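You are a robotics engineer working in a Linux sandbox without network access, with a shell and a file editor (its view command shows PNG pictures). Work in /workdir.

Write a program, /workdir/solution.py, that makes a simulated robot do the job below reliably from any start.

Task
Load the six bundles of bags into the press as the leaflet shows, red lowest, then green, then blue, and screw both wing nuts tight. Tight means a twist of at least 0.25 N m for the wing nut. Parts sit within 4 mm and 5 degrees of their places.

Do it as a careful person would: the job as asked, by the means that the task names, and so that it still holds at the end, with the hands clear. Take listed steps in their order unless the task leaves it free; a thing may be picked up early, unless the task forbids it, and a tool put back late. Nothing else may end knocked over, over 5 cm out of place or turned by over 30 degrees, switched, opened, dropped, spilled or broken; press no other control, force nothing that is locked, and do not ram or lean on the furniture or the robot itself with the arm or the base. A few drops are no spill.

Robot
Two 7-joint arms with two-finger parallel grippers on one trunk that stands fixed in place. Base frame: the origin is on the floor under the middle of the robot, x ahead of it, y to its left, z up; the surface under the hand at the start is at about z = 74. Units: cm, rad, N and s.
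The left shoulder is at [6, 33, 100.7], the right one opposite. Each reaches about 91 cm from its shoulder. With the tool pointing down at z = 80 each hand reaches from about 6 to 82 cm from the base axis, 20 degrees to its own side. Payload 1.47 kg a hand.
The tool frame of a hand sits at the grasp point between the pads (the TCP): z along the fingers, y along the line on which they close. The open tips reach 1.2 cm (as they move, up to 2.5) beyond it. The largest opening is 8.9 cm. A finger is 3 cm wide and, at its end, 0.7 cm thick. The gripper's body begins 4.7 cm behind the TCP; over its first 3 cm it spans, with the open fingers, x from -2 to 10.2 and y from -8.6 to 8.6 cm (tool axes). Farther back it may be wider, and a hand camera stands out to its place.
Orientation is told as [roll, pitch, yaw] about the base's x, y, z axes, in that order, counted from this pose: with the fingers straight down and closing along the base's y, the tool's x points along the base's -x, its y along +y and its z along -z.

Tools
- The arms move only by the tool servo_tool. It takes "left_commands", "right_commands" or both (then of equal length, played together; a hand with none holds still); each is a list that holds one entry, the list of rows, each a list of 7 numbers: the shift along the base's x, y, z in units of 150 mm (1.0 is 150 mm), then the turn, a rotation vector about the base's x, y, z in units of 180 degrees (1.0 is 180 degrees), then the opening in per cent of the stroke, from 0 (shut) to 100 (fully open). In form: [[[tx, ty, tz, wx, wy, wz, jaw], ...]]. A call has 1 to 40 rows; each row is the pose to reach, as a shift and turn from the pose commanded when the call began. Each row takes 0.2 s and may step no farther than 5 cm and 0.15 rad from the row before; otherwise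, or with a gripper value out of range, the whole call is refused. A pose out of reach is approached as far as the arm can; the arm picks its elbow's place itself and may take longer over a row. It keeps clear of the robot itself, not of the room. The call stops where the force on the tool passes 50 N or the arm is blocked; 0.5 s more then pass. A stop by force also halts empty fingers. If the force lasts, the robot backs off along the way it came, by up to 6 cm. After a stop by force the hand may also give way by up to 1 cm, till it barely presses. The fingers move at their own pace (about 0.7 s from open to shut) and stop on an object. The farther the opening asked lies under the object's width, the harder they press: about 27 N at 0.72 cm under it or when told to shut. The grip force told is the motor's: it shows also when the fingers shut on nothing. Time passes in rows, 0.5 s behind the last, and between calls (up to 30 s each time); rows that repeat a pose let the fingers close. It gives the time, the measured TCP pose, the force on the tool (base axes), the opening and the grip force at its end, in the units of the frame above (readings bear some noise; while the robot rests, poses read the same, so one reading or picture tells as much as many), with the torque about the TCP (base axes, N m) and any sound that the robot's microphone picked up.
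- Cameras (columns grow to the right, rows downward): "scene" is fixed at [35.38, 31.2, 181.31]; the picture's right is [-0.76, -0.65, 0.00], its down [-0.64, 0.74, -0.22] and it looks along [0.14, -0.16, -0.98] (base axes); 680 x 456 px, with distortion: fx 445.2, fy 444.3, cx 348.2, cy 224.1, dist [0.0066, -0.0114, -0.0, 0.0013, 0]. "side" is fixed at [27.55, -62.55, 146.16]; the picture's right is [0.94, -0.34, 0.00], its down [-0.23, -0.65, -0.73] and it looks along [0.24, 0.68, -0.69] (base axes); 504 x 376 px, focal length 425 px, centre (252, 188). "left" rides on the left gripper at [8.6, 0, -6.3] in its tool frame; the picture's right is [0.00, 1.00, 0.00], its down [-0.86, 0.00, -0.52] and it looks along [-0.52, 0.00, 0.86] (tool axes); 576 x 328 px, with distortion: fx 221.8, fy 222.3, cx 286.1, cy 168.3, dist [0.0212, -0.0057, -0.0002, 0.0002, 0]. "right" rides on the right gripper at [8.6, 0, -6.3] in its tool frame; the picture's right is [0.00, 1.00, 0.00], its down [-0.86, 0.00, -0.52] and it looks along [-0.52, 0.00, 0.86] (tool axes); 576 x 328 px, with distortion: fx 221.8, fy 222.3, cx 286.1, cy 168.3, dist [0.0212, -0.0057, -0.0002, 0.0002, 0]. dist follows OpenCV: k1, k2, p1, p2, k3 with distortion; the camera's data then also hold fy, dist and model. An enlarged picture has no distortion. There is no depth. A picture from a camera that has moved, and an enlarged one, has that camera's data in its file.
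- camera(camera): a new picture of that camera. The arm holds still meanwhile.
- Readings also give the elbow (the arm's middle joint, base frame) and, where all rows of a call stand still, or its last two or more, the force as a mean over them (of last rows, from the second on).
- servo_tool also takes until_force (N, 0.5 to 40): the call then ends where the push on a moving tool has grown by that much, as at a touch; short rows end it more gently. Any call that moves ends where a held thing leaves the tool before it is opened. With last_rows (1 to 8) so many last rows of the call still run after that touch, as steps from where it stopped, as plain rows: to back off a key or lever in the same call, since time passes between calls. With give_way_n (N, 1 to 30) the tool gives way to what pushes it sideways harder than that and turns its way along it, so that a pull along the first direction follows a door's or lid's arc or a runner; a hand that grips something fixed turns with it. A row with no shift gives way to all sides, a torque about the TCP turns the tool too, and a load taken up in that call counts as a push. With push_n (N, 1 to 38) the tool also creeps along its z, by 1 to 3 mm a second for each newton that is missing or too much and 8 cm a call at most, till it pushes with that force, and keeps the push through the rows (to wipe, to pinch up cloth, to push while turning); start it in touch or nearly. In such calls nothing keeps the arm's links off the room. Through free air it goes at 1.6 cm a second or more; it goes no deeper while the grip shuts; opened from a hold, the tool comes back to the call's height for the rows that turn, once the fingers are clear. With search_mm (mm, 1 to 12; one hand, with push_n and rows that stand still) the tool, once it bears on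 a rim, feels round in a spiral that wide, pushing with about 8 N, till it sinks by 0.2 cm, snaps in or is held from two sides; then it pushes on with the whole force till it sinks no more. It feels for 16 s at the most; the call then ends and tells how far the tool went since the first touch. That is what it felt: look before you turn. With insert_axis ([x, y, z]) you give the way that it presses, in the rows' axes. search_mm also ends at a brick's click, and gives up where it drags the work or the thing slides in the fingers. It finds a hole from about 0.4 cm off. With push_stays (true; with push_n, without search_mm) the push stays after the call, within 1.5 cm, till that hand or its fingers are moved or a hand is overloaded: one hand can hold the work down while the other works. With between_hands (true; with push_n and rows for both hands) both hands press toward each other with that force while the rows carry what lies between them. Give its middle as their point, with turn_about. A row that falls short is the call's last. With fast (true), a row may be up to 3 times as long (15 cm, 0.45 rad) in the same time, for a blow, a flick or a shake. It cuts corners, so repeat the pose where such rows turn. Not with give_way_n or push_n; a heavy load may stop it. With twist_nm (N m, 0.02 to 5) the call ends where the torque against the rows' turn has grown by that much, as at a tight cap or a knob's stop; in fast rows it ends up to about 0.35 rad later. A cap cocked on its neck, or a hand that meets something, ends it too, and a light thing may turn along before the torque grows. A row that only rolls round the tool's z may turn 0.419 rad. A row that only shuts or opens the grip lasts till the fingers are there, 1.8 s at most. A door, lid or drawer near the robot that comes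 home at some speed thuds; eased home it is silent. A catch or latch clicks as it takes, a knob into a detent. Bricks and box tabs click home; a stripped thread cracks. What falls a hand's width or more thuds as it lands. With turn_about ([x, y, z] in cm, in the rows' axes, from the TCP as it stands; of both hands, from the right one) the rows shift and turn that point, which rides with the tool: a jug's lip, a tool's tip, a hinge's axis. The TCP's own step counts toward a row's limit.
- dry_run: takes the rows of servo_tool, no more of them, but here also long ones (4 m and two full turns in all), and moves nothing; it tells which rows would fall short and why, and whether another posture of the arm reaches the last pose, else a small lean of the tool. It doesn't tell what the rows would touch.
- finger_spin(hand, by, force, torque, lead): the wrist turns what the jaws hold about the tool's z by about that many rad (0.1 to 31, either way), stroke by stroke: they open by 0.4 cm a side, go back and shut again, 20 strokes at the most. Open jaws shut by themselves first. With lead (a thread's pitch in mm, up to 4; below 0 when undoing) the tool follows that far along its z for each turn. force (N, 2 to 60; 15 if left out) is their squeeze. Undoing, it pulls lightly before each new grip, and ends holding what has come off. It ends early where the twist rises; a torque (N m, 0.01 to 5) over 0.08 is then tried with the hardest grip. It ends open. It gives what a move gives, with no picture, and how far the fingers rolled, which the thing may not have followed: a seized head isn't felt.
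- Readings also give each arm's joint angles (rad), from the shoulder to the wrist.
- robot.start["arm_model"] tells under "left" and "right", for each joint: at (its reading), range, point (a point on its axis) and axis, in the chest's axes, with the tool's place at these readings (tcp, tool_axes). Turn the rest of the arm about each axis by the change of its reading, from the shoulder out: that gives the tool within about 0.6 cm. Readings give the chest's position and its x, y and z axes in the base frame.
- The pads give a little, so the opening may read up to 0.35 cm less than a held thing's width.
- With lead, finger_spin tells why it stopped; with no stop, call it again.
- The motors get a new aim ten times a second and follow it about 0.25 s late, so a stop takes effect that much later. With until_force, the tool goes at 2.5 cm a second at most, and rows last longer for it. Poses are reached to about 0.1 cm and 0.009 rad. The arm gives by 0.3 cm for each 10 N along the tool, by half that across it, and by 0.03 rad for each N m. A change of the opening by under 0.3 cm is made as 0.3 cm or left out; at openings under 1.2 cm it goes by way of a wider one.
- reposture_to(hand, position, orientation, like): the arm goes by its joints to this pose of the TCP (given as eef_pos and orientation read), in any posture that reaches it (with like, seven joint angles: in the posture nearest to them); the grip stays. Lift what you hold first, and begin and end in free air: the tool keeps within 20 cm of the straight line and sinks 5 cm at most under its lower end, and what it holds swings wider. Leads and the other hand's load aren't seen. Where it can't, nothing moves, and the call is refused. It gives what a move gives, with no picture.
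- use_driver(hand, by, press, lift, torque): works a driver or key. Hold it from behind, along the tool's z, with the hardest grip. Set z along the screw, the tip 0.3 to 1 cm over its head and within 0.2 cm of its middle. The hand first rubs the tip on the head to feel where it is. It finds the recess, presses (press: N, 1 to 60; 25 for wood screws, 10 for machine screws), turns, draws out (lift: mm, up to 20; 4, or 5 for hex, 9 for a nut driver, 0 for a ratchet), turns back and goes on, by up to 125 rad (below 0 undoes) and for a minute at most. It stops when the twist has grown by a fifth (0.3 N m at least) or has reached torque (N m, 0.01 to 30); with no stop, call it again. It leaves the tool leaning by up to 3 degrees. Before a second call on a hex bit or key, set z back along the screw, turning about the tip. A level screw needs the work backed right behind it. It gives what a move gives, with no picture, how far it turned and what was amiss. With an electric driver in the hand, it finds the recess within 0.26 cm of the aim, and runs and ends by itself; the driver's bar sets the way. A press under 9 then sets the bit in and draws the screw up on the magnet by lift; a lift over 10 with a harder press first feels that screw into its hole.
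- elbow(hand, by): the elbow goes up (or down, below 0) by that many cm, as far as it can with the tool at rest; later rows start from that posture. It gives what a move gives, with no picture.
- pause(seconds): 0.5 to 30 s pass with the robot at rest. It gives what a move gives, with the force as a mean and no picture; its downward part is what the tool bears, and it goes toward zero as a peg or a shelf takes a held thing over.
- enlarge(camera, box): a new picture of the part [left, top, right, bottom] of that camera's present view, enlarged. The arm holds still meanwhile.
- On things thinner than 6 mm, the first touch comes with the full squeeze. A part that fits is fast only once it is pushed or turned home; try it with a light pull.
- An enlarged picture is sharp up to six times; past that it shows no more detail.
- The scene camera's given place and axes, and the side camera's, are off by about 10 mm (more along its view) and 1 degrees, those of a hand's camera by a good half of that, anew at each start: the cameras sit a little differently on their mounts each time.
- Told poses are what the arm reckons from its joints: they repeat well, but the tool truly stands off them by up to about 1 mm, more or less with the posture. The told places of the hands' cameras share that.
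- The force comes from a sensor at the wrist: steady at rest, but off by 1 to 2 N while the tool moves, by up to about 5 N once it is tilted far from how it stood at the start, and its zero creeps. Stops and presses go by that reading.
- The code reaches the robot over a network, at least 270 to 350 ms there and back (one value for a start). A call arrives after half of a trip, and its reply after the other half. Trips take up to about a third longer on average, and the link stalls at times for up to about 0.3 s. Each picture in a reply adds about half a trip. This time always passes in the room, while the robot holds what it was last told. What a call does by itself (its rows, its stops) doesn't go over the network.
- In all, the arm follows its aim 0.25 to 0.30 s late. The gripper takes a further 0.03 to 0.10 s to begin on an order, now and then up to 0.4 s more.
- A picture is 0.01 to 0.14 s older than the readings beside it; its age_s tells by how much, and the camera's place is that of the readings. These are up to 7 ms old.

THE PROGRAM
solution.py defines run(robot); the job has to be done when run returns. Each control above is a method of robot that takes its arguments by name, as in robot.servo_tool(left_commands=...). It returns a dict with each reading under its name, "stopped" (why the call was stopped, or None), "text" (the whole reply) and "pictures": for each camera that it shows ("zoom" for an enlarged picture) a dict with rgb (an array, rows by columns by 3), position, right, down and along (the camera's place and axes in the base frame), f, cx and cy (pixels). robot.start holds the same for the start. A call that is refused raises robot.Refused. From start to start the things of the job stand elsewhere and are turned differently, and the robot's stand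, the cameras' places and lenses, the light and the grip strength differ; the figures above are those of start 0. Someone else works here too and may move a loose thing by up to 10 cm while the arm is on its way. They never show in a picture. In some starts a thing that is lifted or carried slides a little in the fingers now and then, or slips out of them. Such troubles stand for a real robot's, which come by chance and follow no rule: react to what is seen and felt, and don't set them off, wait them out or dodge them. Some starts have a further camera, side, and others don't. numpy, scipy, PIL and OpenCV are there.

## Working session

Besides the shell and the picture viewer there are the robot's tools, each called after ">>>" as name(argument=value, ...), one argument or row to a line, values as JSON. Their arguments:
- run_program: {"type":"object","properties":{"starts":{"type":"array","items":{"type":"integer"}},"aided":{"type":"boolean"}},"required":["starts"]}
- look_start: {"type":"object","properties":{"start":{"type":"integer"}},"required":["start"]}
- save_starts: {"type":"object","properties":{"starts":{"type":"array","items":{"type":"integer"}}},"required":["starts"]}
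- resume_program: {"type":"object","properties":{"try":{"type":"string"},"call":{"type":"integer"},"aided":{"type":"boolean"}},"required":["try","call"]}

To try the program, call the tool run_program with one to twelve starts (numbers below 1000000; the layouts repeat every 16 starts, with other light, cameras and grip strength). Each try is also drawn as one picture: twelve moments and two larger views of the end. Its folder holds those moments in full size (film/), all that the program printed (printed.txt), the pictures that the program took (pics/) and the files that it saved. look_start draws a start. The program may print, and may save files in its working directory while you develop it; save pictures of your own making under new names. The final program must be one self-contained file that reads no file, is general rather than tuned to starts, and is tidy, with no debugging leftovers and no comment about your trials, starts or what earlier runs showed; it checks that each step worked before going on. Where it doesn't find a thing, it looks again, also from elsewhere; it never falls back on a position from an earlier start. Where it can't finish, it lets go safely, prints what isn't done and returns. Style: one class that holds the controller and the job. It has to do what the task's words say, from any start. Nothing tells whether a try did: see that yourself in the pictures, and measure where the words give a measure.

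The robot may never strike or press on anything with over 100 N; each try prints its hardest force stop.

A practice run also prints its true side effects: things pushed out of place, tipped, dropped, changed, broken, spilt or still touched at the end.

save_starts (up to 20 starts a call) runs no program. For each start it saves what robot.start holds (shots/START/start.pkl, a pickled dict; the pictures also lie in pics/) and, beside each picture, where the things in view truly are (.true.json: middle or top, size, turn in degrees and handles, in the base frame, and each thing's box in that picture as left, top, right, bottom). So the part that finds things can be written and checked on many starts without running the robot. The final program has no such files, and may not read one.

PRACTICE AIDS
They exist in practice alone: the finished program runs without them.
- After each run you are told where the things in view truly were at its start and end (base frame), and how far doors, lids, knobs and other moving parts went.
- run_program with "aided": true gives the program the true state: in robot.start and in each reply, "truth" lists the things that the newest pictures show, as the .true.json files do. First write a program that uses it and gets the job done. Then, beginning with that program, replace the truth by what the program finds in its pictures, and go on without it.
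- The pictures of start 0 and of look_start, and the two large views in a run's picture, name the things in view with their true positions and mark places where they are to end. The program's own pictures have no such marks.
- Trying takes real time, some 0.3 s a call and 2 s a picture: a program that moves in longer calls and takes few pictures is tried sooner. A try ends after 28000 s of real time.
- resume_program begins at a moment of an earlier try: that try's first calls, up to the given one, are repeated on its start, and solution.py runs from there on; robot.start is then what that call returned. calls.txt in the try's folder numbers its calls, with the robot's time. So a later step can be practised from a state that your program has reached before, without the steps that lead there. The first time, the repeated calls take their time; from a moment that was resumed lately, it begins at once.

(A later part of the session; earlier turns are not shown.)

>>> run_program(
  starts=[65,66,67,69,70,71,73,79],
  aided=true,
)

```text
start 65: the program ran to its end; ended at 1967 s after 810 calls; force stops 0; side effects: prs bundle blue0 was dropped, not set down; prs bundle red1 was dropped, not set down; prs board1 was dropped, not set down; prs beam was dropped, not set down; picture: runs/027_start65/film.png
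truly, at the start (base frame, cm): press bed middle [64.5, 4.2, 83.1], turned -90.0 degrees; red banded bundle middle [62.0, 36.4, 75.1], turned -85.0 degrees; red banded bundle middle [84.5, -28.6, 75.1], turned 66.0 degrees; press board middle [42.2, 35.5, 74.8], turned 129.0 degrees; green banded bundle middle [74.7, 8.0, 75.1], turned -178.0 degrees; green banded bundle middle [64.5, 26.4, 75.1], turned -8.0 degrees; press board middle [37.5, -16.9, 74.8], turned -48.0 degrees; blue banded bundle middle [63.2, 44.2, 75.1], turned 90.0 degrees; blue banded bundle middle [63.2, -34.2, 75.1], turned -96.0 degrees; top board middle [42.7, 14.1, 75.1], turned 12.0 degrees; press beam middle [74.1, 28.3, 74.8], turned -89.0 degrees; rubber buffer middle [47.5, 0.2, 74.9], turned 123.0 degrees; rubber buffer middle [62.3, -21.2, 74.9], turned 19.0 degrees; washer middle [74.9, -10.3, 75.9], turned -91.0 degrees; washer middle [74.7, -16.3, 75.9], turned -91.0 degrees; wing nut middle [54.7, -10.6, 74.9], turned 112.0 degrees
truly, at the end (base frame, cm): press bed middle [64.5, 4.2, 83.1], turned -90.0 degrees; red banded bundle middle [64.4, 7.9, 77.1], turned 90.0 degrees; red banded bundle middle [64.4, 0.7, 77.1], turned 90.0 degrees; press board middle [64.5, 4.2, 79.0], turned 90.0 degrees; green banded bundle middle [64.5, 7.9, 80.1], turned -90.0 degrees; green banded bundle middle [64.5, 0.5, 80.1], turned 89.0 degrees; press board middle [64.5, 4.2, 82.0], turned -90.0 degrees; blue banded bundle middle [64.4, 7.9, 83.1], turned -90.0 degrees; blue banded bundle middle [64.6, 0.5, 83.1], turned -90.0 degrees; top board middle [64.6, 4.2, 85.3], turned -90.0 degrees; press beam middle [64.5, 4.2, 87.3], turned 90.0 degrees; rubber buffer middle [64.4, 13.0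, 89.0], turned -25.0 degrees; rubber buffer middle [64.5, -4.5, 89.0], turned -77.0 degrees; washer middle [64.5, 13.1, 90.0], turned -133.0 degrees; washer middle [64.6, -4.6, 90.0], turned 12.0 degrees; wing nut middle [64.5, 13.0, 92.2], turned 70.0 degrees
testdrop green bundle 48
Trouble: stopped in row 10 (left hand): the arm was blocked (forearm on something outside); the commanded pose is now the measured one.
testdrop red bundle 71
Trouble: test drop.
Trouble: stopped in row 7 (left hand): the held thing left the tool; the commanded pose is now the measured one.
testdrop red bundle 109
Trouble: stopped in row 5 (left hand): the arm was blocked; the commanded pose is now the measured one.
testdrop green bundle 208
Trouble: stopped in row 3 (left hand): the arm was blocked (forearm on something outside); the commanded pose is now the measured one.
testdrop board 234
Trouble: test drop.
testdrop blue bundle 313
Trouble: test drop.
testdrop beam 403
Trouble: test drop.
Trouble: the beam did not slide along.
Trouble: the beam did not slide along.
Trouble: the beam did not slide along.
Trouble: the beam did not slide along.
Trouble: the beam did not slide along.
Trouble: the beam did not slide along.
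testdrop beam 501
Trouble: test drop.
testdrop buffer 543
Trouble: test drop.
testdrop washer 610
Trouble: test drop.
Trouble: stopped in row 6 (right hand): the held thing left the tool; the commanded pose is now the measured one.
testdrop nut 727
Trouble: test drop.
Trouble: the nut has rolled.
testdrop nut 778
Trouble: test drop.
The press is loaded and both wing nuts are tight.
calls 809 time 1966.8

start 66: the program ran to its end; ended at 1791 s after 759 calls; force stops 0; side effects: none; picture: runs/027_start66/film.png
truly, at the start (base frame, cm): press bed middle [63.9, 15.6, 83.1], turned -97.0 degrees; red banded bundle middle [65.4, 51.2, 75.1], turned -68.0 degrees; red banded bundle middle [88.3, -29.7, 75.1], turned -41.0 degrees; press board middle [41.9, 45.0, 74.8], turned 170.0 degrees; green banded bundle middle [59.5, -6.9, 75.1], turned -73.0 degrees; green banded bundle middle [62.5, 40.3, 75.1], turned 135.0 degrees; press board middle [41.7, -14.2, 74.8], turned 129.0 degrees; blue banded bundle middle [64.5, 31.2, 75.1], turned -90.0 degrees; blue banded bundle middle [62.8, -21.1, 75.1], turned -6.0 degrees; top board middle [45.5, 20.6, 75.1], turned -119.0 degrees; press beam middle [75.0, 39.8, 74.8], turned -85.0 degrees; rubber buffer middle [74.9, 22.2, 74.9], turned 128.0 degrees; rubber buffer middle [75.9, 7.3, 74.9], turned 25.0 degrees; washer middle [73.1, 0.0, 75.9], turned -87.0 degrees; washer middle [73.4, -6.0, 75.9], turned -87.0 degrees; wing nut middle [51.7, 2.5, 74.9], turned -51.0 degrees
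truly, at the end (base frame, cm): press bed middle [63.9, 15.6, 83.1], turned -97.0 degrees; red banded bundle middle [64.3, 19.3, 77.1], turned -97.0 degrees; red banded bundle middle [63.4, 12.1, 77.1], turned -97.0 degrees; press board middle [63.9, 15.6, 79.0], turned -97.0 degrees; green banded bundle middle [63.4, 11.9, 80.1], turned -98.0 degrees; green banded bundle middle [64.5, 19.2, 80.1], turned 83.0 degrees; press board middle [63.9, 15.6, 82.0], turned -98.0 degrees; blue banded bundle middle [64.4, 19.3, 83.1], turned 82.0 degrees; blue banded bundle middle [63.4, 12.1, 83.1], turned 83.0 degrees; top board middle [63.9, 15.7, 85.3], turned -97.0 degrees; press beam middle [63.9, 15.7, 87.3], turned 83.0 degrees; rubber buffer middle [62.8, 7.0, 89.0], turned -71.0 degrees; rubber buffer middle [65.0, 24.3, 89.0], turned -3.0 degrees; washer middle [64.9, 24.4, 90.0], turned -108.0 degrees; washer middle [62.8, 6.9, 90.0], turned -70.0 degrees; wing nut middle [65.0, 24.4, 92.2], turned 167.0 degrees
testdrop red bundle 106
Trouble: test drop.
Trouble: stopped in row 6 (left hand): the held thing left the tool; the commanded pose is now the measured one.
testdrop blue bundle 280
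Trouble: test drop.
testdrop blue bundle 324
Trouble: test drop.
Trouble: stopped in row 7 (left hand): the held thing left the tool; the commanded pose is now the measured one.
Trouble: stopped in row 4 (left hand): the held thing left the tool; the commanded pose is now the measured one.
Trouble: stopped in row 6 (left hand): the held thing left the tool; the commanded pose is now the measured one.
testdrop buffer 544
Trouble: test drop.
testdrop nut 653
Trouble: test drop.
Trouble: the nut is not in the fingers.
Trouble: the nut has rolled.
testdrop nut 692
Trouble: test drop.
Trouble: the nut has rolled.
The press is loaded and both wing nuts are tight.
calls 759 time 1790.3

start 67: the program ran to its end; ended at 1761 s after 755 calls; force stops 0; side effects: prs bundle blue1 was dropped, not set down; prs platen was dropped, not set down; prs beam was dropped, not set down; picture: runs/027_start67/film.png
truly, at the start (base frame, cm): press bed middle [64.1, 1.1, 83.1], turned -93.0 degrees; red banded bundle middle [63.5, 42.3, 75.1], turned -100.0 degrees; red banded bundle middle [83.8, -41.1, 75.1], turned -37.0 degrees; press board middle [45.0, 32.2, 74.8], turned 63.0 degrees; green banded bundle middle [56.1, -40.2, 75.1], turned 100.0 degrees; green banded bundle middle [63.0, 32.9, 75.1], turned -111.0 degrees; press board middle [36.7, -18.4, 74.8], turned -1.0 degrees; blue banded bundle middle [68.1, 22.5, 75.1], turned 64.0 degrees; blue banded bundle middle [60.1, -17.4, 75.1], turned -171.0 degrees; top board middle [50.8, 4.2, 75.1], turned -90.0 degrees; press beam middle [82.2, 33.9, 74.8], turned 63.0 degrees; rubber buffer middle [59.7, 17.9, 74.9], turned -94.0 degrees; rubber buffer middle [37.2, 4.1, 74.9], turned 25.0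 degrees; washer middle [74.6, -11.3, 75.9], turned -90.0 degrees; washer middle [74.6, -17.3, 75.9], turned -90.0 degrees; wing nut middle [58.5, -29.8, 74.9], turned 102.0 degrees
truly, at the end (base frame, cm): press bed middle [64.1, 1.1, 83.1], turned -93.0 degrees; red banded bundle middle [64.0, -2.4, 77.1], turned 87.0 degrees; red banded bundle middle [64.4, 4.8, 77.1], turned -94.0 degrees; press board middle [64.1, 1.2, 82.0], turned 87.0 degrees; green banded bundle middle [63.9, -2.4, 80.1], turned -93.0 degrees; green banded bundle middle [64.4, 4.8, 80.1], turned 87.0 degrees; press board middle [64.1, 1.2, 79.0], turned 87.0 degrees; blue banded bundle middle [64.0, -2.4, 83.1], turned 87.0 degrees; blue banded bundle middle [64.2, 4.8, 83.1], turned 87.0 degrees; top board middle [64.2, 1.1, 85.3], turned -93.0 degrees; press beam middle [64.2, 1.1, 87.3], turned -93.0 degrees; rubber buffer middle [64.7, 10.0, 89.0], turned 4.0 degrees; rubber buffer middle [63.7, -7.6, 89.0], turned -139.0 degrees; washer middle [64.6, 10.0, 90.0], turned 157.0 degrees; washer middle [63.6, -7.6, 90.0], turned -108.0 degrees; wing nut middle [64.7, 9.9, 92.2], turned 126.0 degrees
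Trouble: stopped in row 5 (right hand): the held thing left the tool; the commanded pose is now the measured one.
Trouble: stopped in row 4 (right hand): the held thing left the tool; the commanded pose is now the measured one.
Trouble: the green bundle is not as it was.
testdrop blue bundle 274
Trouble: test drop.
testdrop top board 350
Trouble: test drop.
testdrop beam 393
Trouble: test drop.
testdrop beam 412
Trouble: test drop.
testdrop washer 503
Trouble: test drop.
testdrop washer 542
Trouble: test drop.
Trouble: the nut has rolled.
Trouble: stopped in row 8 (right hand): the held thing left the tool; the commanded pose is now the measured one.
Trouble: stopped in row 2 (right hand): the held thing left the tool; the commanded pose is now the measured one.
Trouble: the nut has rolled.
Trouble: the nut has rolled.
Trouble: the nut has rolled.
Trouble: the nut has rolled.
Trouble: stopped in row 3 (right hand): the held thing left the tool; the commanded pose is now the measured one.
Trouble: the nut is not in the fingers.
Trouble: the nut has rolled.
Trouble: stopped in row 2 (right hand): the held thing left the tool; the commanded pose is now the measured one.
Trouble: the nut has rolled.
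Giving up, as the nut has rolled. Not done: loading the nut layer, tightening the wing nuts.
calls 755 time 1760.8

start 69: the program ran to its end; ended at 1861 s after 606 calls; force stops 0; side effects: prs beam is still touched; prs buffer0 is still touched; prs buffer1 is still touched; prs bundle blue0 was dropped, not set down; prs bundle green0 was dropped, not set down; prs beam was dropped, not set down; picture: runs/027_start69/film.png
truly, at the start (base frame, cm): press bed middle [62.0, 3.7, 83.1], turned -90.0 degrees; red banded bundle middle [62.6, 38.1, 75.1], turned -79.0 degrees; red banded bundle middle [66.0, -21.0, 75.1], turned -98.0 degrees; press board middle [39.9, 28.6, 74.8], turned -122.0 degrees; green banded bundle middle [62.1, -12.6, 75.1], turned -100.0 degrees; green banded bundle middle [64.5, 29.8, 75.1], turned -87.0 degrees; press board middle [42.4, -21.2, 74.8], turned -151.0 degrees; blue banded bundle middle [62.5, 20.7, 75.1], turned 64.0 degrees; blue banded bundle middle [62.5, -29.4, 75.1], turned -78.0 degrees; top board middle [44.8, 3.1, 75.1], turned -75.0 degrees; press beam middle [74.8, 29.9, 74.8], turned -95.0 degrees; rubber buffer middle [72.4, 4.9, 74.9], turned 152.0 degrees; rubber buffer middle [72.5, -1.5, 74.9], turned -103.0 degrees; washer middle [74.6, -11.3, 75.9], turned -90.0 degrees; washer middle [74.6, -17.3, 75.9], turned -90.0 degrees; wing nut middle [64.8, -41.6, 74.9], turned 21.0 degrees
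truly, at the end (base frame, cm): press bed middle [62.0, 3.7, 83.1], turned -90.0 degrees; red banded bundle middle [62.1, 0.1, 77.1], turned -90.0 degrees; red banded bundle middle [62.1, 7.4, 77.1], turned -90.0 degrees; press board middle [62.1, 3.6, 82.0], turned -90.0 degrees; green banded bundle middle [62.2, 7.4, 80.1], turned -89.0 degrees; green banded bundle middle [62.3, 0.1, 80.1], turned -90.0 degrees; press board middle [62.1, 3.7, 79.0], turned 90.0 degrees; blue banded bundle middle [62.0, 0.0, 83.1], turned -91.0 degrees; blue banded bundle middle [62.1, 7.3, 83.1], turned -90.0 degrees; top board middle [62.1, 3.6, 85.3], turned 90.0 degrees; press beam middle [21.1, 7.4, 74.8], turned -160.0 degrees; rubber buffer middle [-5.1, 10.6, 15.2], turned -166.0 degrees; rubber buffer middle [4.2, 2.9, 75.2], turned 164.0 degrees; washer middle [74.6, -11.3, 75.9], turned -90.0 degrees; washer middle [74.6, -17.3, 75.9], turned -90.0 degrees; wing nut middle [64.8, -41.6, 74.9], turned 21.0 degrees
testdrop buffer 67
Trouble: test drop.
testdrop red bundle 130
Trouble: test drop.
Trouble: the red bundle has rolled.
testdrop green bundle 233
Trouble: stopped in row 9 (left hand): the arm was blocked; the commanded pose is now the measured one.
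testdrop green bundle 258
Trouble: test drop.
Trouble: the green bundle has rolled.
testdrop blue bundle 357
Trouble: test drop.
testdrop beam 421
Trouble: test drop.
Trouble: a buffer can't be taken off the press.
Trouble: a buffer can't be taken off the press.
Trouble: a buffer can't be taken off the press.
Trouble: a buffer can't be taken off the press.
Trouble: a buffer can't be taken off the press.
Trouble: a buffer can't be taken off the press.
Trouble: a buffer can't be taken off the press.
Trouble: a buffer can't be taken off the press.
Trouble: a buffer can't be taken off the press.
Trouble: a buffer can't be taken off the press.
testdrop buffer 604
Trouble: test drop.
Giving up, as test drop. Not done: loading the beam layer, loading the buffer layer, loading the washer layer, loading the nut layer, tightening the wing nuts.
calls 606 time 1860.4

start 70: the program ran to its end; ended at 1962 s after 773 calls; force stops 0; side effects: prs bundle blue0 was dropped, not set down; prs bundle green0 was dropped, not set down; prs bundle green1 was dropped, not set down; prs bundle blue1 was dropped, not set down; picture: runs/027_start70/film.png
truly, at the start (base frame, cm): press bed middle [64.2, 5.7, 83.1], turned -90.0 degrees; red banded bundle middle [60.0, 38.8, 75.1], turned -30.0 degrees; red banded bundle middle [65.4, -22.6, 75.1], turned -91.0 degrees; press board middle [40.1, 28.0, 74.8], turned -45.0 degrees; green banded bundle middle [57.1, -14.6, 75.1], turned -97.0 degrees; green banded bundle middle [59.1, 28.7, 75.1], turned -94.0 degrees; press board middle [36.9, -23.3, 74.8], turned -103.0 degrees; blue banded bundle middle [63.9, 20.9, 75.1], turned -93.0 degrees; blue banded bundle middle [72.8, -41.1, 75.1], turned 180.0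 degrees; top board middle [43.0, -1.1, 75.1], turned -174.0 degrees; press beam middle [73.8, 32.8, 74.8], turned -95.0 degrees; rubber buffer middle [74.9, 5.2, 74.9], turned -54.0 degrees; rubber buffer middle [89.3, -22.5, 74.9], turned 1.0 degrees; washer middle [73.9, -8.3, 75.9], turned -86.0 degrees; washer middle [74.3, -14.3, 75.9], turned -86.0 degrees; wing nut middle [49.0, -29.2, 74.9], turned 42.0 degrees
truly, at the end (base frame, cm): press bed middle [64.2, 5.7, 83.1], turned -90.0 degrees; red banded bundle middle [64.3, 9.4, 77.1], turned -90.0 degrees; red banded bundle middle [64.2, 2.2, 77.1], turned -91.0 degrees; press board middle [64.3, 5.8, 79.0], turned -91.0 degrees; green banded bundle middle [64.4, 9.4, 80.1], turned 89.0 degrees; green banded bundle middle [64.2, 2.1, 80.1], turned -91.0 degrees; press board middle [64.3, 5.8, 82.0], turned 89.0 degrees; blue banded bundle middle [64.4, 9.4, 83.1], turned 90.0 degrees; blue banded bundle middle [64.3, 2.2, 83.1], turned -90.0 degrees; top board middle [64.2, 5.7, 85.3], turned 90.0 degrees; press beam middle [64.2, 5.8, 87.3], turned 89.0 degrees; rubber buffer middle [64.1, -3.0, 89.0], turned -157.0 degrees; rubber buffer middle [64.4, 14.5, 89.0], turned -43.0 degrees; washer middle [72.7, -1.9, 74.1], turned 70.0 degrees; washer middle [64.2, -3.1, 90.0], turned -82.0 degrees; wing nut middle [49.0, -29.2, 74.9], turned 42.0 degrees
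testdrop buffer 65
Trouble: test drop.
testdrop green bundle 158
Trouble: test drop.
testdrop green bundle 209
Trouble: test drop.
Trouble: stopped in row 7 (left hand): the held thing left the tool; the commanded pose is now the measured one.
testdrop board 266
Trouble: test drop.
testdrop blue bundle 306
Trouble: test drop.
testdrop blue bundle 326
Trouble: test drop.
Trouble: stopped in row 6 (right hand): the held thing left the tool; the commanded pose is now the measured one.
Trouble: stopped in row 7 (right hand): the held thing left the tool; the commanded pose is now the measured one.
Trouble: stopped in row 7 (right hand): the held thing left the tool; the commanded pose is now the measured one.
testdrop washer 626
Trouble: test drop.
Trouble: the washer did not slide along.
Trouble: the washer has rolled.
testdrop washer 661
Trouble: test drop.
Trouble: there is no way to fetch a washer.
Trouble: there is no way to fetch a washer.
Trouble: there is no way to fetch a washer.
Trouble: there is no way to fetch a washer.
Trouble: there is no way to fetch a washer.
Trouble: there is no way to fetch a washer.
Trouble: a washer can't be laid flat.
Trouble: there is no way to fetch a washer.
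Giving up, as there is no way to fetch a washer. Not done: loading the washer layer, loading the nut layer, tightening the wing nuts.
calls 773 time 1961.4

start 71: the program ran to its end; ended at 2289 s after 941 calls; force stops 0; side effects: prs board1 was dropped, not set down; prs bundle red1 was dropped, not set down; prs board0 was dropped, not set down; picture: runs/027_start71/film.png
truly, at the start (base frame, cm): press bed middle [64.9, 4.2, 83.1], turned -92.0 degrees; red banded bundle middle [85.3, 39.0, 75.1], turned 120.0 degrees; red banded bundle middle [64.8, -12.2, 75.1], turned -109.0 degrees; press board middle [42.4, 26.3, 74.8], turned -151.0 degrees; green banded bundle middle [88.6, -29.4, 75.1], turned 7.0 degrees; green banded bundle middle [65.3, 41.3, 75.1], turned 109.0 degrees; press board middle [47.6, -20.5, 74.8], turned 92.0 degrees; blue banded bundle middle [62.7, 24.6, 75.1], turned -90.0 degrees; blue banded bundle middle [64.6, -26.3, 75.1], turned -51.0 degrees; top board middle [48.0, 3.8, 75.1], turned -93.0 degrees; press beam middle [74.2, 29.2, 74.8], turned -90.0 degrees; rubber buffer middle [60.7, 33.5, 74.9], turned 180.0 degrees; rubber buffer middle [76.1, -1.9, 74.9], turned -75.0 degrees; washer middle [74.6, -11.3, 75.9], turned -90.0 degrees; washer middle [74.6, -17.3, 75.9], turned -90.0 degrees; wing nut middle [63.7, -36.6, 74.9], turned 27.0 degrees
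truly, at the end (base frame, cm): press bed middle [64.9, 4.2, 83.1], turned -92.0 degrees; red banded bundle middle [64.7, 0.6, 77.1], turned 89.0 degrees; red banded bundle middle [65.0, 8.0, 77.1], turned 88.0 degrees; press board middle [65.0, 4.3, 79.0], turned 88.0 degrees; green banded bundle middle [65.0, 7.9, 80.1], turned 88.0 degrees; green banded bundle middle [64.9, 0.6, 80.1], turned 88.0 degrees; press board middle [64.9, 4.3, 82.0], turned -92.0 degrees; blue banded bundle middle [64.8, 0.8, 83.1], turned -92.0 degrees; blue banded bundle middle [65.0, 8.0, 83.1], turned -92.0 degrees; top board middle [65.0, 4.3, 85.3], turned -92.0 degrees; press beam middle [64.9, 4.2, 87.3], turned -92.0 degrees; rubber buffer middle [65.2, 13.0, 89.0], turned 145.0 degrees; rubber buffer middle [64.5, -4.5, 89.0], turned 15.0 degrees; washer middle [65.2, 13.1, 90.0], turned -125.0 degrees; washer middle [64.5, -4.5, 90.0], turned -118.0 degrees; wing nut middle [39.1, -1.0, 75.2], turned -47.0 degrees
Trouble: the buffer is not as it was.
testdrop buffer 57
Trouble: test drop.
Trouble: stopped (left hand): the held thing left the tool; the commanded pose is now the measured one.
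testdrop red bundle 131
Trouble: test drop.
testdrop red bundle 170
Trouble: test drop.
testdrop board 213
Trouble: test drop.
Trouble: stopped in row 5 (left hand): the held thing left the tool; the commanded pose is now the measured one.
Trouble: stopped (right hand): the held thing left the tool; the commanded pose is now the measured one.
Trouble: the board is not as it was.
Trouble: stopped in row 5 (right hand): the held thing left the tool; the commanded pose is now the measured one.
testdrop beam 543
Trouble: stopped in row 1 (left hand): the arm was blocked (forearm on something outside); the commanded pose is now the measured one.
testdrop washer 620
Trouble: test drop.
Trouble: the nut has rolled.
testdrop nut 689
Trouble: test drop.
Trouble: the nut is not in the fingers.
Trouble: the nut has rolled.
Trouble: the nut is not in the fingers.
Trouble: stopped in row 6 (right hand): the held thing left the tool; the commanded pose is now the measured one.
Trouble: stopped in row 4 (right hand): the held thing left the tool; the commanded pose is now the measured one.
Trouble: the nut has rolled.
Trouble: stopped in row 3 (right hand): the held thing left the tool; the commanded pose is now the measured one.
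Trouble: stopped (left hand): the held thing left the tool; the commanded pose is now the measured one.
testdrop nut 834
Trouble: test drop.
Trouble: the nut does not go down to its place.
Giving up, as the nut does not go down to its place. Not done: loading the nut layer, tightening the wing nuts.
calls 940 time 2289.3

start 73: the program ran to its end; ended at 421 s after 153 calls; force stops 0; side effects: none; picture: runs/027_start73/film.png
truly, at the start (base frame, cm): press bed middle [60.8, 4.4, 83.1], turned -89.0 degrees; red banded bundle middle [65.6, 37.1, 75.1], turned 101.0 degrees; red banded bundle middle [60.8, -25.4, 75.1], turned 1.0 degrees; press board middle [48.1, 32.4, 74.8], turned -79.0 degrees; green banded bundle middle [61.4, -15.0, 75.1], turned -110.0 degrees; green banded bundle middle [65.6, 24.4, 75.1], turned -97.0 degrees; press board middle [40.1, -21.6, 74.8], turned -53.0 degrees; blue banded bundle middle [87.8, 36.6, 75.1], turned -157.0 degrees; blue banded bundle middle [83.1, -30.7, 75.1], turned 160.0 degrees; top board middle [38.9, 4.9, 75.1], turned 63.0 degrees; press beam middle [74.2, 29.2, 74.8], turned -90.0 degrees; rubber buffer middle [71.6, 10.0, 74.9], turned 168.0 degrees; rubber buffer middle [89.2, -21.0, 74.9], turned 103.0 degrees; washer middle [74.6, -11.3, 75.9], turned -90.0 degrees; washer middle [74.6, -17.3, 75.9], turned -90.0 degrees; wing nut middle [58.6, -35.9, 74.9], turned -49.0 degrees
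truly, at the end (base frame, cm): press bed middle [60.8, 4.4, 83.1], turned -89.0 degrees; red banded bundle middle [65.6, 37.1, 75.1], turned 101.0 degrees; red banded bundle middle [60.8, -25.4, 75.1], turned 1.0 degrees; press board middle [48.1, 32.4, 74.8], turned -79.0 degrees; green banded bundle middle [61.4, -15.0, 75.1], turned -110.0 degrees; green banded bundle middle [65.6, 24.4, 75.1], turned -97.0 degrees; press board middle [40.1, -21.6, 74.8], turned -53.0 degrees; blue banded bundle middle [87.8, 36.6, 75.1], turned -157.0 degrees; blue banded bundle middle [83.1, -30.7, 75.1], turned 160.0 degrees; top board middle [38.9, 4.9, 75.1], turned 63.0 degrees; press beam middle [74.2, 29.2, 74.8], turned -90.0 degrees; rubber buffer middle [48.5, 0.6, 75.2], turned 22.0 degrees; rubber buffer middle [89.2, -21.0, 74.9], turned 103.0 degrees; washer middle [74.6, -11.3, 75.9], turned -90.0 degrees; washer middle [74.6, -17.3, 75.9], turned -90.0 degrees; wing nut middle [58.6, -35.9, 74.9], turned -49.0 degrees
testdrop buffer 47
Trouble: test drop.
testdrop buffer 65
Trouble: test drop.
Trouble: the buffer can't be made out in the fingers.
Trouble: the buffer can't be made out in the fingers.
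Trouble: the buffer can't be made out in the fingers.
Trouble: the buffer can't be made out in the fingers.
Trouble: the buffer can't be made out in the fingers.
Trouble: the buffer can't be made out in the fingers.
Trouble: the buffer can't be made out in the fingers.
Trouble: the buffer can't be made out in the fingers.
Trouble: the buffer can't be made out in the fingers.
Trouble: the buffer can't be made out in the fingers.
Trouble: the buffer can't be made out in the fingers.
Trouble: the buffer can't be made out in the fingers.
Trouble: the buffer can't be made out in the fingers.
Trouble: the buffer can't be made out in the fingers.
Trouble: the buffer can't be made out in the fingers.
Trouble: the buffer can't be made out in the fingers.
Trouble: the buffer can't be made out in the fingers.
Trouble: the buffer can't be made out in the fingers.
Trouble: the buffer can't be made out in the fingers.
Trouble: the buffer can't be made out in the fingers.
Trouble: the buffer can't be made out in the fingers.
Trouble: the buffer can't be made out in the fingers.
Giving up, as the buffer can't be made out in the fingers. Not done: loading the red bundle layer, loading the board layer, loading the green bundle layer, loading the board layer, loading the blue bundle layer, loading the top board layer, loading the beam layer, loading the buffer layer, loading the washer layer, loading the nut layer, tightening the wing nuts.
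calls 153 time 421.2

start 79: the program ran to its end; ended at 1682 s after 535 calls; force stops 0; side effects: prs board1 was dropped, not set down; prs bundle green1 was dropped, not set down; prs bundle red1 was dropped, not set down; prs bundle blue1 was dropped, not set down; prs bundle green0 was dropped, not set down; picture: runs/027_start79/film.png
truly, at the start (base frame, cm): press bed middle [64.3, 4.5, 83.1], turned -85.0 degrees; red banded bundle middle [65.3, 36.4, 75.1], turned -87.0 degrees; red banded bundle middle [77.7, -44.4, 75.1], turned 54.0 degrees; press board middle [38.0, 27.1, 74.8], turned -37.0 degrees; green banded bundle middle [62.9, -12.5, 75.1], turned -79.0 degrees; green banded bundle middle [61.8, 28.7, 75.1], turned -98.0 degrees; press board middle [44.3, -13.1, 74.8], turned 29.0 degrees; blue banded bundle middle [63.3, 21.2, 75.1], turned -86.0 degrees; blue banded bundle middle [82.5, -28.3, 75.1], turned -12.0 degrees; top board middle [41.9, 7.3, 75.1], turned -15.0 degrees; press beam middle [83.1, 37.7, 74.8], turned -23.0 degrees; rubber buffer middle [74.9, 26.7, 74.9], turned 87.0 degrees; rubber buffer middle [74.3, -4.1, 74.9], turned -88.0 degrees; washer middle [74.1, -11.8, 75.9], turned -89.0 degrees; washer middle [74.3, -17.8, 75.9], turned -89.0 degrees; wing nut middle [50.5, -31.1, 74.9], turned -12.0 degrees
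truly, at the end (base frame, cm): press bed middle [64.3, 4.5, 83.1], turned -85.0 degrees; red banded bundle middle [64.7, 0.9, 77.1], turned -86.0 degrees; red banded bundle middle [64.1, 8.2, 77.1], turned 95.0 degrees; press board middle [38.0, 27.1, 74.8], turned -37.0 degrees; green banded bundle middle [77.8, -16.2, 76.2], turned 27.0 degrees; green banded bundle middle [64.6, 0.9, 80.1], turned -85.0 degrees; press board middle [64.3, 4.5, 79.0], turned 94.0 degrees; blue banded bundle middle [32.9, -4.0, 75.1], turned 95.0 degrees; blue banded bundle middle [50.9, -7.0, 75.1], turned -86.0 degrees; top board middle [41.9, 7.3, 75.1], turned -15.0 degrees; press beam middle [83.1, 37.7, 74.8], turned -23.0 degrees; rubber buffer middle [74.9, 26.7, 74.9], turned 87.0 degrees; rubber buffer middle [42.0, -4.3, 74.9], turned -79.0 degrees; washer middle [73.9, -11.9, 76.1], turned -94.0 degrees; washer middle [74.7, -16.7, 76.1], turned -110.0 degrees; wing nut middle [50.5, -31.1, 74.9], turned -12.0 degrees
testdrop buffer 66
Trouble: test drop.
testdrop red bundle 106
Trouble: test drop.
testdrop board 170
Trouble: test drop.
testdrop green bundle 220
Trouble: test drop.
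testdrop green bundle 242
Trouble: test drop.
Trouble: there is no way to fetch a green bundle.
testdrop blue bundle 370
Trouble: test drop.
Trouble: the blue bundle is not as it was.
Trouble: the blue bundle is not as it was.
Trouble: the green bundle did not slide along.
Trouble: there is no way to fetch a green bundle.
Trouble: the green bundle is not as it was.
Trouble: the green bundle has rolled.
Trouble: the green bundle did not slide along.
Trouble: the green bundle did not slide along.
Giving up, as the green bundle did not slide along. Not done: loading the green bundle layer, loading the board layer, loading the blue bundle layer, loading the top board layer, loading the beam layer, loading the buffer layer, loading the washer layer, loading the nut layer, tightening the wing nuts.
calls 535 time 1681.6
```

```bash
cd /workdir; W=170 dev/lg 027_start67 575 756 | grep -E "^##|left the tool|gap=[0-5]" | grep -v "fit nut sup 0\.[0-6]" | cut -c1-175 | head -120
```

```text
575 t=1301.0 r p=[62.21 6.14 97.29] F=[ 1.8 1.4 -1.2] T=[-0.01 0.15 0.2 ] gap=2.81 g=21.9
## fit washer sup 1.00 n 71 moved [ 0. -0. 0.] [ 0.2 -0. -0. ] vs truth [-0.19 0.14 0.13] yaw 6.2/158.0
## fit rods sup 0.83 n 78 moved [-0.22 0.05 -0. ] [-0. 0. 0.1]
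577 t=1303.2 r p=[64.53 9.09 97.37] F=[ 1.7 1.6 -1.1] T=[-0.03 0.12 0.16] gap=2.81 g=22.0
578 {until_force: 2.5} t=1308.3 r p=[64.44 9.12 93.2 ] F=[ 1.6 1.5 -1.3] T=[0. 0.13 0.18] gap=2.81 g=22.0
## height -0.14
579 t=1309.7 r p=[64.45 9.12 93.22] F=[ 1.7 1.5 -1.1] T=[-0.01 0.13 0.19] gap=3.59 g=0.0
580 t=1311.5 r p=[64.43 9.1 95.2 ] F=[ 1.7 1.4 -1.4] T=[0.03 0.14 0.17] gap=3.59 g=0.0
581 t=1313.2 r p=[64.42 9.12 97.21] F=[ 1.5 1.5 -1.5] T=[0.04 0.12 0.16] gap=3.59 g=0.0
## fit washer sup 0.99 n 67 moved [-0.06 0. 0.12] [ 0.1 -0. 0. ] vs truth [-0.2 0.11 0.2 ] yaw 6.4/157.0
## seat washer 0.99 67 [-0.06 0. 0.12] 0.1
583 t=1315.7 r p=[ 62.3 5.96 104.01] F=[ 1.7 1.5 -1.3] T=[0.01 0.14 0.18] gap=3.59 g=0.1
## dump 583 advance washer
## fit nut sup 0.96 n 248 moved [ 0.28 -0.22 0. ] [-0. 0. -1.4] vs truth [0.01 0.09 0.05] yaw 101.8/102.0
## fit nut sup 0.96 n 256 moved [0.01 0.05 0.02] [-0. 0.1 0.2] vs truth [0.01 0.14 0.07] yaw 101.9/102.0
591 t=1332.6 r p=[ 58.31 -29.79 76.91] F=[1. 0.9 0.8] T=[-0.15 0.08 0.03] gap=4.91 g=25.8
592 t=1334.8 r p=[ 58.26 -29.77 79.91] F=[0.8 0.8 0.1] T=[-0.13 0.08 0.02] gap=4.91 g=25.7
593 t=1336.9 r p=[ 58.24 -29.8 84.95] F=[0.8 1. 0.2] T=[-0.15 0.08 0.03] gap=4.91 g=25.4
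594 t=1339.3 r p=[ 58.06 -29.53 104.01] F=[0.8 1. 0.3] T=[-0.15 0.07 0.03] gap=4.91 g=26.2
595 reposture_to {hand: right} t=1341.8 r p=[71.35 -8.37 97.82] F=[ 0.3 0.2 -1.4] T=[-0.02 -0.03 -0.01] gap=4.91 g=27.0
596 reposture_to {hand: right} t=1344.2 r p=[ 64.25 9.87 104.05] F=[ 1.1 0.6 -2. ] T=[ 0.09 -0.13 0. ] gap=4.91 g=25.7
## fit nut sup 0.91 n 253 moved [ 0.05 -0.04 -0.01] [-1.7 -1.8 0.1] vs truth [-0.1 0.03 0.05] yaw 126.5/126.0
598 t=1346.6 r p=[64.4 9.99 95.68] F=[ 1. 0.5 -1.8] T=[ 0.08 -0.11 0.02] gap=4.91 g=25.7
## fit nut sup 0.92 n 253 moved [-0.01 -0.01 0.02] [-0.6 -0.1 -0. ] vs truth [-0.05 0.13 -0.01] yaw 126.4/126.0
## fit rods sup 0.94 n 116 moved [ 0.06 -0.06 0. ] [ 0. 0. -0.1]
600 t=1348.6 r p=[62.96 8.96 95.75] F=[ 1.2 0.5 -2. ] T=[ 0.1 -0.12 0.04] gap=4.91 g=25.4
601 {until_force: 2.5} t=1353.3 r p=[63. 8.86 92.12] F=[ 0.9 1. -2.1] T=[ 0.1 -0.12 0.03] gap=4.91 g=25.3 TOUCH r15
## height -0.15
602 t=1354.9 r p=[63. 8.86 92.12] F=[ 1.1 0.5 -1.6] T=[ 0.11 -0.13 0.02] gap=5.51 g=0.0
603 t=1356.7 r p=[62.99 8.86 94.12] F=[ 1. 0.6 -1.7] T=[ 0.09 -0.14 -0.01] gap=5.51 g=0.2
604 t=1358.2 r p=[63. 8.88 95.62] F=[ 1.2 0.4 -1.7] T=[ 0.12 -0.14 0.04] gap=5.51 g=0.2
## fit nut sup 0.96 n 263 moved [ 0.02 0.01 -0.29] [ 0.1 0.3 -0.9] vs truth [-0.14 0.16 0. ] yaw 125.5/126.0
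## seat nut 0.96 263 [ 0.02 0.01 -0.29] 0.3
606 t=1360.6 r p=[ 64.28 9.92 104.05] F=[ 1. 0.6 -1.5] T=[ 0.09 -0.12 0. ] gap=5.51 g=0.0
## dump 606 advance nut
607 t=1362.7 r p=[ 64.29 9.91 104.01] F=[ 0.9 0.5 -1.6] T=[ 0.11 -0.13 0.01] gap=5.99 g=0.2
608 reposture_to {hand: right} t=1365.3 r p=[ 80.2 -29.1 104. ] F=[ 0.2 0.1 -0.8] T=[-0.01 -0.05 -0.01] gap=5.99 g=0.0
609 t=1367.7 r p=[ 84.25 -28.93 84.67] F=[ 0.1 -0.1 -0.8] T=[ 0.02 -0.06 0. ] gap=5.99 g=0.0
## fit nut sup 0.78 n 250 moved [-0.1 -0.15 -0.01] [-0. 0. -2.3] vs truth [ 19.2 -38.97 -17.26] yaw 92.1/126.0
## MISHAP the nut has rolled
611 pause {seconds: 1.0} t=1370.2 r p=[ 84.25 -28.93 84.7 ] F=[ 0.3 0. -0.8] T=[ 0.01 -0.04 -0.01] gap=5.99 g=0.1
612 t=1372.6 r p=[ 80.18 -29.05 103.96] F=[ 0.2 -0.1 -0.9] T=[ 0.02 -0.07 0. ] gap=5.99 g=0.0
## dump 612 recover 
613 t=1375.5 r p=[ 80.18 -29.06 103.93] F=[ 0.1 -0.1 -1. ] T=[ 0.01 -0.09 0. ] gap=5.99 g=0.0
614 reposture_to {hand: right} t=1376.7 r p=[ 79.91 -29.26 103.99] F=[ 0.2 -0.2 -0.8] T=[ 0.02 -0.04 0.02] gap=5.99 g=0.1
615 t=1379.2 r p=[ 83.99 -29.12 85.04] F=[ 0. 0. -0.8] T=[-0.01 -0.07 -0.01] gap=5.99 g=0.0
## fit nut sup 0.81 n 250 moved [ 0.04 -0.02 -0.01] [-0. 0. -0.1] vs truth [ 19.23 -38.99 -17.26] yaw 92.0/126.0
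## fit nut sup 0.71 n 257 moved [ 0.04 -0.05 0. ] [0. 0. 1.8] vs truth [ 19.23 -39.02 -17.25] yaw 94.0/126.0
617 t=1381.3 r p=[ 83.88 -29.02 84.99] F=[ 0.4 0. -0.7] T=[-0.01 0. -0.02] gap=5.99 g=0.1
618 {until_force: 2.5} t=1385.5 r p=[ 83.99 -29.09 76.99] F=[ 0.4 -0.2 -0.8] T=[ 0.02 -0.02 0. ] gap=5.99 g=0.0
## fit nut sup 0.93 n 249 moved [-0.01 -0.03 0.01] [-0. 0. 0.1] vs truth [ 19.22 -39.02 -17.24] yaw 92.1/126.0
620 t=1387.8 r p=[ 83.98 -29.08 76.96] F=[ 0.2 0.1 -0.6] T=[ 0. -0.03 -0.02] gap=4.91 g=25.6
621 t=1390.0 r p=[ 83.99 -29.11 79.91] F=[ 0.2 0. -1.4] T=[ 0. -0.07 -0.01] gap=4.91 g=25.9
622 t=1392.1 r p=[ 83.95 -29.11 85.01] F=[ 0.4 0. -1.3] T=[ 0. -0.03 -0.01] gap=4.91 g=25.8
623 t=1394.5 r p=[ 79.96 -29.24 104.01] F=[ 0.2 -0.1 -0.7] T=[ 0.01 -0.03 0.01] gap=3.92 g=0.0 STOP stopped in row 8 (right hand): the held thing left the tool; the comma
## MISHAP stopped in row 8 (right hand): the held thing left the tool; the commanded pose is now the measured one
624 pause {seconds: 1.0} t=1396.4 r p=[ 79.97 -29.24 104.02] F=[ 0.3 -0.1 -0.8] T=[ 0.01 -0.04 0.01] gap=3.92 g=0.1
625 t=1397.8 r p=[ 79.97 -29.24 104.02] F=[ 0.2 -0.1 -0.9] T=[ 0.01 -0.05 0.01] gap=5.51 g=0.1
626 t=1399.3 r p=[ 79.97 -29.24 104.01] F=[ 0.2 -0.1 -0.8] T=[ 0.01 -0.03 0.01] gap=5.51 g=0.0
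## fit nut sup 0.82 n 257 moved [ 0.23 0.06 -0. ] [-0. 0. 4.4] vs truth [ 22.87 -39.73 -17.25] yaw -115.6/126.0
## fit nut sup 0.85 n 258 moved [ 0.2 0.01 -0.01] [ 0. -0. 6.7] vs truth [ 22.84 -39.79 -17.26] yaw -113.2/126.0
## fit nut sup 0.88 n 257 moved [ 0.22 -0.05 -0. ] [ 0. -0. -0.2] vs truth [ 22.86 -39.85 -17.25] yaw -120.2/126.0
## fit nut sup 0.84 n 236 moved [ 0.23 -0.04 -0.01] [-0. 0. 2.2] vs truth [ 22.87 -39.84 -17.4 ] yaw -117.8/126.0
## fit nut sup 0.72 n 262 moved [ 0.85 -0.5 -0.01] [-0. 0. 4.1] vs truth [ 11.74 -24.3 -16.6 ] yaw 89.1/126.0
## fit nut sup 0.70 n 241 moved [0.01 0.04 0.12] [ 1.8 4.4 -2. ] vs truth [ 9.6 -41.7 -16.73] yaw 137.1/126.0
## fit nut sup 0.70 n 241 moved [0.01 0.04 0.12] [ 1.8 4.4 -2. ] vs truth [ 9.6 -41.7 -16.73] yaw 137.1/126.0
## fit nut sup 0.73 n 248 moved [-0.07 0.29 0. ] [ 0. -0. 0.4] vs truth [ 9.58 -20.27 -16.85] yaw 40.4/126.0
## fit nut sup 0.77 n 247 moved [-0.02 0.25 0. ] [-0. -0. -7.2] vs truth [ 9.64 -20.31 -16.85] yaw 32.8/126.0
## fit nut sup 0.79 n 242 moved [ 0.01 -0.01 0.09] [-2.9 4. -1.9] vs truth [ 9.64 -20.32 -16.76] yaw 30.9/126.0
## fit nut sup 0.79 n 242 moved [ 0.01 -0.01 0.09] [-2.9 4. -1.9] vs truth [ 9.64 -20.32 -16.76] yaw 30.9/126.0
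## fit nut sup 0.76 n 226 moved [ 0.5 -0.84 -0.01] [ 0. -0. 9.4] vs truth [ 9.65 -26.65 -16.86] yaw 49.4/126.0
## fit nut sup 0.72 n 67 moved [-0.86 -0.18 0.01] [-0. -0. 1.8] vs truth [ -1.21 -18.23 -5.38] yaw 1.8/126.0
## dump 629 recover 
630 t=1418.3 r p=[ 75.4 -28.98 105. ] F=[ 0.2 -0.1 -0.8] T=[ 0. -0.03 0. ] gap=5.99 g=0.2
631 reposture_to {hand: right} t=1422.1 r p=[ 83.18 -29.85 104.07] F=[ 0.1 -0.2 -0.1] T=[ 0.01 -0.02 0. ] gap=5.99 g=0.1
632 t=1424.6 r p=[ 87.19 -29.72 84.61] F=[ 0.2 -0.5 -0.1] T=[0.05 0.01 0.04] gap=5.99 g=0.1
## fit nut sup 0.90 n 264 moved [-0.09 -0.06 -0.04] [ 0.1 -0.1 -0.1] vs truth [ 22.78 -39.9 -17.29] yaw -120.3/126.0
634 t=1426.8 r p=[ 87.04 -29.78 84.71] F=[ 0.1 -0.3 -0.2] T=[ 0.04 -0.01 0. ] gap=5.99 g=0.1
635 {until_force: 2.5} t=1431.0 r p=[ 87.1 -29.82 76.64] F=[ 0. -0.4 0. ] T=[ 0.04 -0.01 0.02] gap=5.99 g=0.0
## fit nut sup 0.77 n 259 moved [ 0.02 -0.08 -0.06] [ 0.1 -0.2 -2.3] vs truth [ 22.79 -39.98 -17.31] yaw -122.6/126.0
637 t=1434.9 r p=[ 87.36 -29.77 77.44] F=[-0.4 -0.4 1.1] T=[ 0.05 -0.03 0.02] gap=3.75 g=0.0 STOP stopped in row 2 (right hand): the held thing left the tool; the command
## MISHAP stopped in row 2 (right hand): the held thing left the tool; the commanded pose is now the measured one
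638 pause {seconds: 1.0} t=1436.7 r p=[ 87.35 -29.78 77.43] F=[ 0.3 -0.3 0.9] T=[ 0.06 -0.03 0.01] gap=3.75 g=0.0
639 t=1438.2 r p=[ 87.37 -29.78 77.34] F=[-0.1 -0.4 -0.2] T=[ 0.04 -0.03 0.03] gap=5.37 g=0.0
640 t=1440.5 r p=[ 87.37 -29.81 84.74] F=[-0.1 -0.3 -0.1] T=[ 0.03 -0.01 0.01] gap=5.37 g=0.1
641 t=1442.9 r p=[ 83.12 -29.88 104.01] F=[ 0.1 -0.4 -0.2] T=[ 0.04 -0.01 0.02] gap=5.37 g=0.0
## fit nut sup 0.96 n 218 moved [-0.06 0.09 -0. ] [-0. 0. -2.5] vs truth [ 23.58 -39.21 -17.25] yaw -112.5/126.0
## fit nut sup 0.94 n 254 moved [-0.05 0.03 -0. ] [-0. 0. -4.1] vs truth [ 23.59 -39.26 -17.25] yaw -114.1/126.0
## fit nut sup 0.97 n 252 moved [-0.05 0.03 -0. ] [ 0. -0. -4.6] vs truth [ 23.59 -39.27 -17.25] yaw -114.6/126.0
## fit nut sup 0.81 n 236 moved [-0.07 0.02 -0. ] [ 0. 0. -5.2] vs truth [ 23.57 -39.28 -17.4 ] yaw -115.2/126.0
## fit nut sup 0.79 n 199 moved [-0.21 -0.26 -0.27] [ 1.9 -31.5 -9.4] vs truth [ 10.37 -26.82 -16.87] yaw 12.9/126.0
## fit nut sup 0.81 n 190 moved [-0.02 0.03 -0.1 ] [-1.2 -1. -0.8] vs truth [ 10.35 -26.79 -16.97] yaw 12.8/126.0
## fit nut sup 0.71 n 258 moved [0.08 0.25 0.12] [ 15.1 -5. -11.2] vs truth [ 11.46 -27.34 -16.19] yaw 10.3/126.0
## fit nut sup 0.77 n 273 moved [0.3 0.34 0.1 ] [-3.4 15.4 -4.7] vs truth [ 12.23 -29.91 -16.49] yaw 89.8/126.0
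## fit nut sup 0.79 n 273 moved [-0.01 -0.62 -0.02] [-1.1 0.1 0.3] vs truth [ 12.22 -30.53 -16.52] yaw 90.2/126.0
## fit nut sup 0.72 n 223 moved [-0.16 0.19 0.15] [15.7 10.3 3.6] vs truth [ 9.77 -26.63 -16.71] yaw 50.4/126.0
## fit nut sup 0.72 n 223 moved [-0.16 0.19 0.15] [15.7 10.3 3.6] vs truth [ 9.77 -26.63 -16.71] yaw 50.4/126.0
## dump 644 recover 
645 t=1461.0 r p=[ 82.8 -29.5 105.03] F=[ 0.2 -0.3 -0.8] T=[ 0.04 -0.05 0.01] gap=5.97 g=0.0
646 reposture_to {hand: right} t=1462.8 r p=[ 83.68 -29.23 103.96] F=[ 0. -0.5 -0.5] T=[ 0.03 -0.04 0.04] gap=5.97 g=0.1
647 t=1465.2 r p=[ 87.62 -29.13 84.71] F=[ 0. -0.5 -0.2] T=[ 0.04 -0.02 0.03] gap=5.97 g=0.1
## fit nut sup 0.96 n 224 moved [ 0.09 -0.03 -0.03] [ 0. 0.1 -0.9] vs truth [ 23.69 -39.3 -17.28] yaw -115.5/126.0
## fit nut sup 0.76 n 249 moved [ 0.13 0.03 -0. ] [ 0. 0.1 -0.2] vs truth [ 23.73 -39.24 -17.25] yaw -114.8/126.0
## fit nut sup 0.88 n 249 moved [ 0.09 -0.07 0. ] [ 0.1 0. -0.2] vs truth [ 23.68 -39.34 -17.25] yaw -114.7/126.0
## MISHAP the nut has rolled
649 pause {seconds: 1.0} t=1467.9 r p=[ 87.62 -29.14 84.72] F=[ 0.1 -0.4 -0.2] T=[0.03 0. 0.02] gap=5.97 g=0.1
650 t=1470.3 r p=[ 83.61 -29.24 104.03] F=[-0.1 -0.5 -0.2] T=[ 0.05 -0.03 0.04] gap=5.97 g=0.0
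## dump 650 recover 
651 t=1473.0 r p=[ 83.62 -29.23 103.99] F=[ 0. -0.4 -0.2] T=[ 0.04 -0.03 0.03] gap=5.97 g=0.0
652 reposture_to {hand: right} t=1477.5 r p=[ 84.35 -29.6 103.97] F=[-0.1 -0.3 -0.3] T=[ 0.02 -0.03 0.03] gap=5.97 g=0.0
653 t=1480.1 r p=[ 88.41 -29.32 84.98] F=[ 0. -0.4 -0.2] T=[ 0.02 -0.01 0.03] gap=5.97 g=0.1
## fit nut sup 0.86 n 263 moved [-0.09 -0.11 -0.04] [ 0.1 -0.1 -0. ] vs truth [ 23.59 -39.41 -17.29] yaw -115.5/126.0
## MISHAP the nut has rolled
655 pause {seconds: 1.0} t=1482.8 r p=[ 88.41 -29.33 84.99] F=[ 0.1 -0.3 -0.2] T=[0.02 0. 0.02] gap=5.97 g=0.1
656 t=1485.3 r p=[ 84.32 -29.59 104.05] F=[ 0.2 -0.4 -0.4] T=[0.04 0. 0.02] gap=5.97 g=0.1
## dump 656 recover 
657 t=1486.8 r p=[ 84.32 -29.59 104.01] F=[ 0.2 -0.4 -0.2] T=[0.04 0. 0.02] gap=5.97 g=0.2
658 reposture_to {hand: right} t=1491.3 r p=[ 83.64 -29.45 103.98] F=[ 0.1 -0.4 -0.4] T=[ 0.03 -0.02 0.02] gap=5.97 g=0.1
659 t=1493.9 r p=[ 87.67 -29.13 84.69] F=[ 0.1 -0.4 -0.1] T=[ 0.04 -0.01 0.02] gap=5.97 g=0.2
## fit nut sup 0.94 n 224 moved [ 0.11 0.08 -0.03] [ 0. 0.1 -0.1] vs truth [ 23.7 -39.33 -17.28] yaw -115.6/126.0
```

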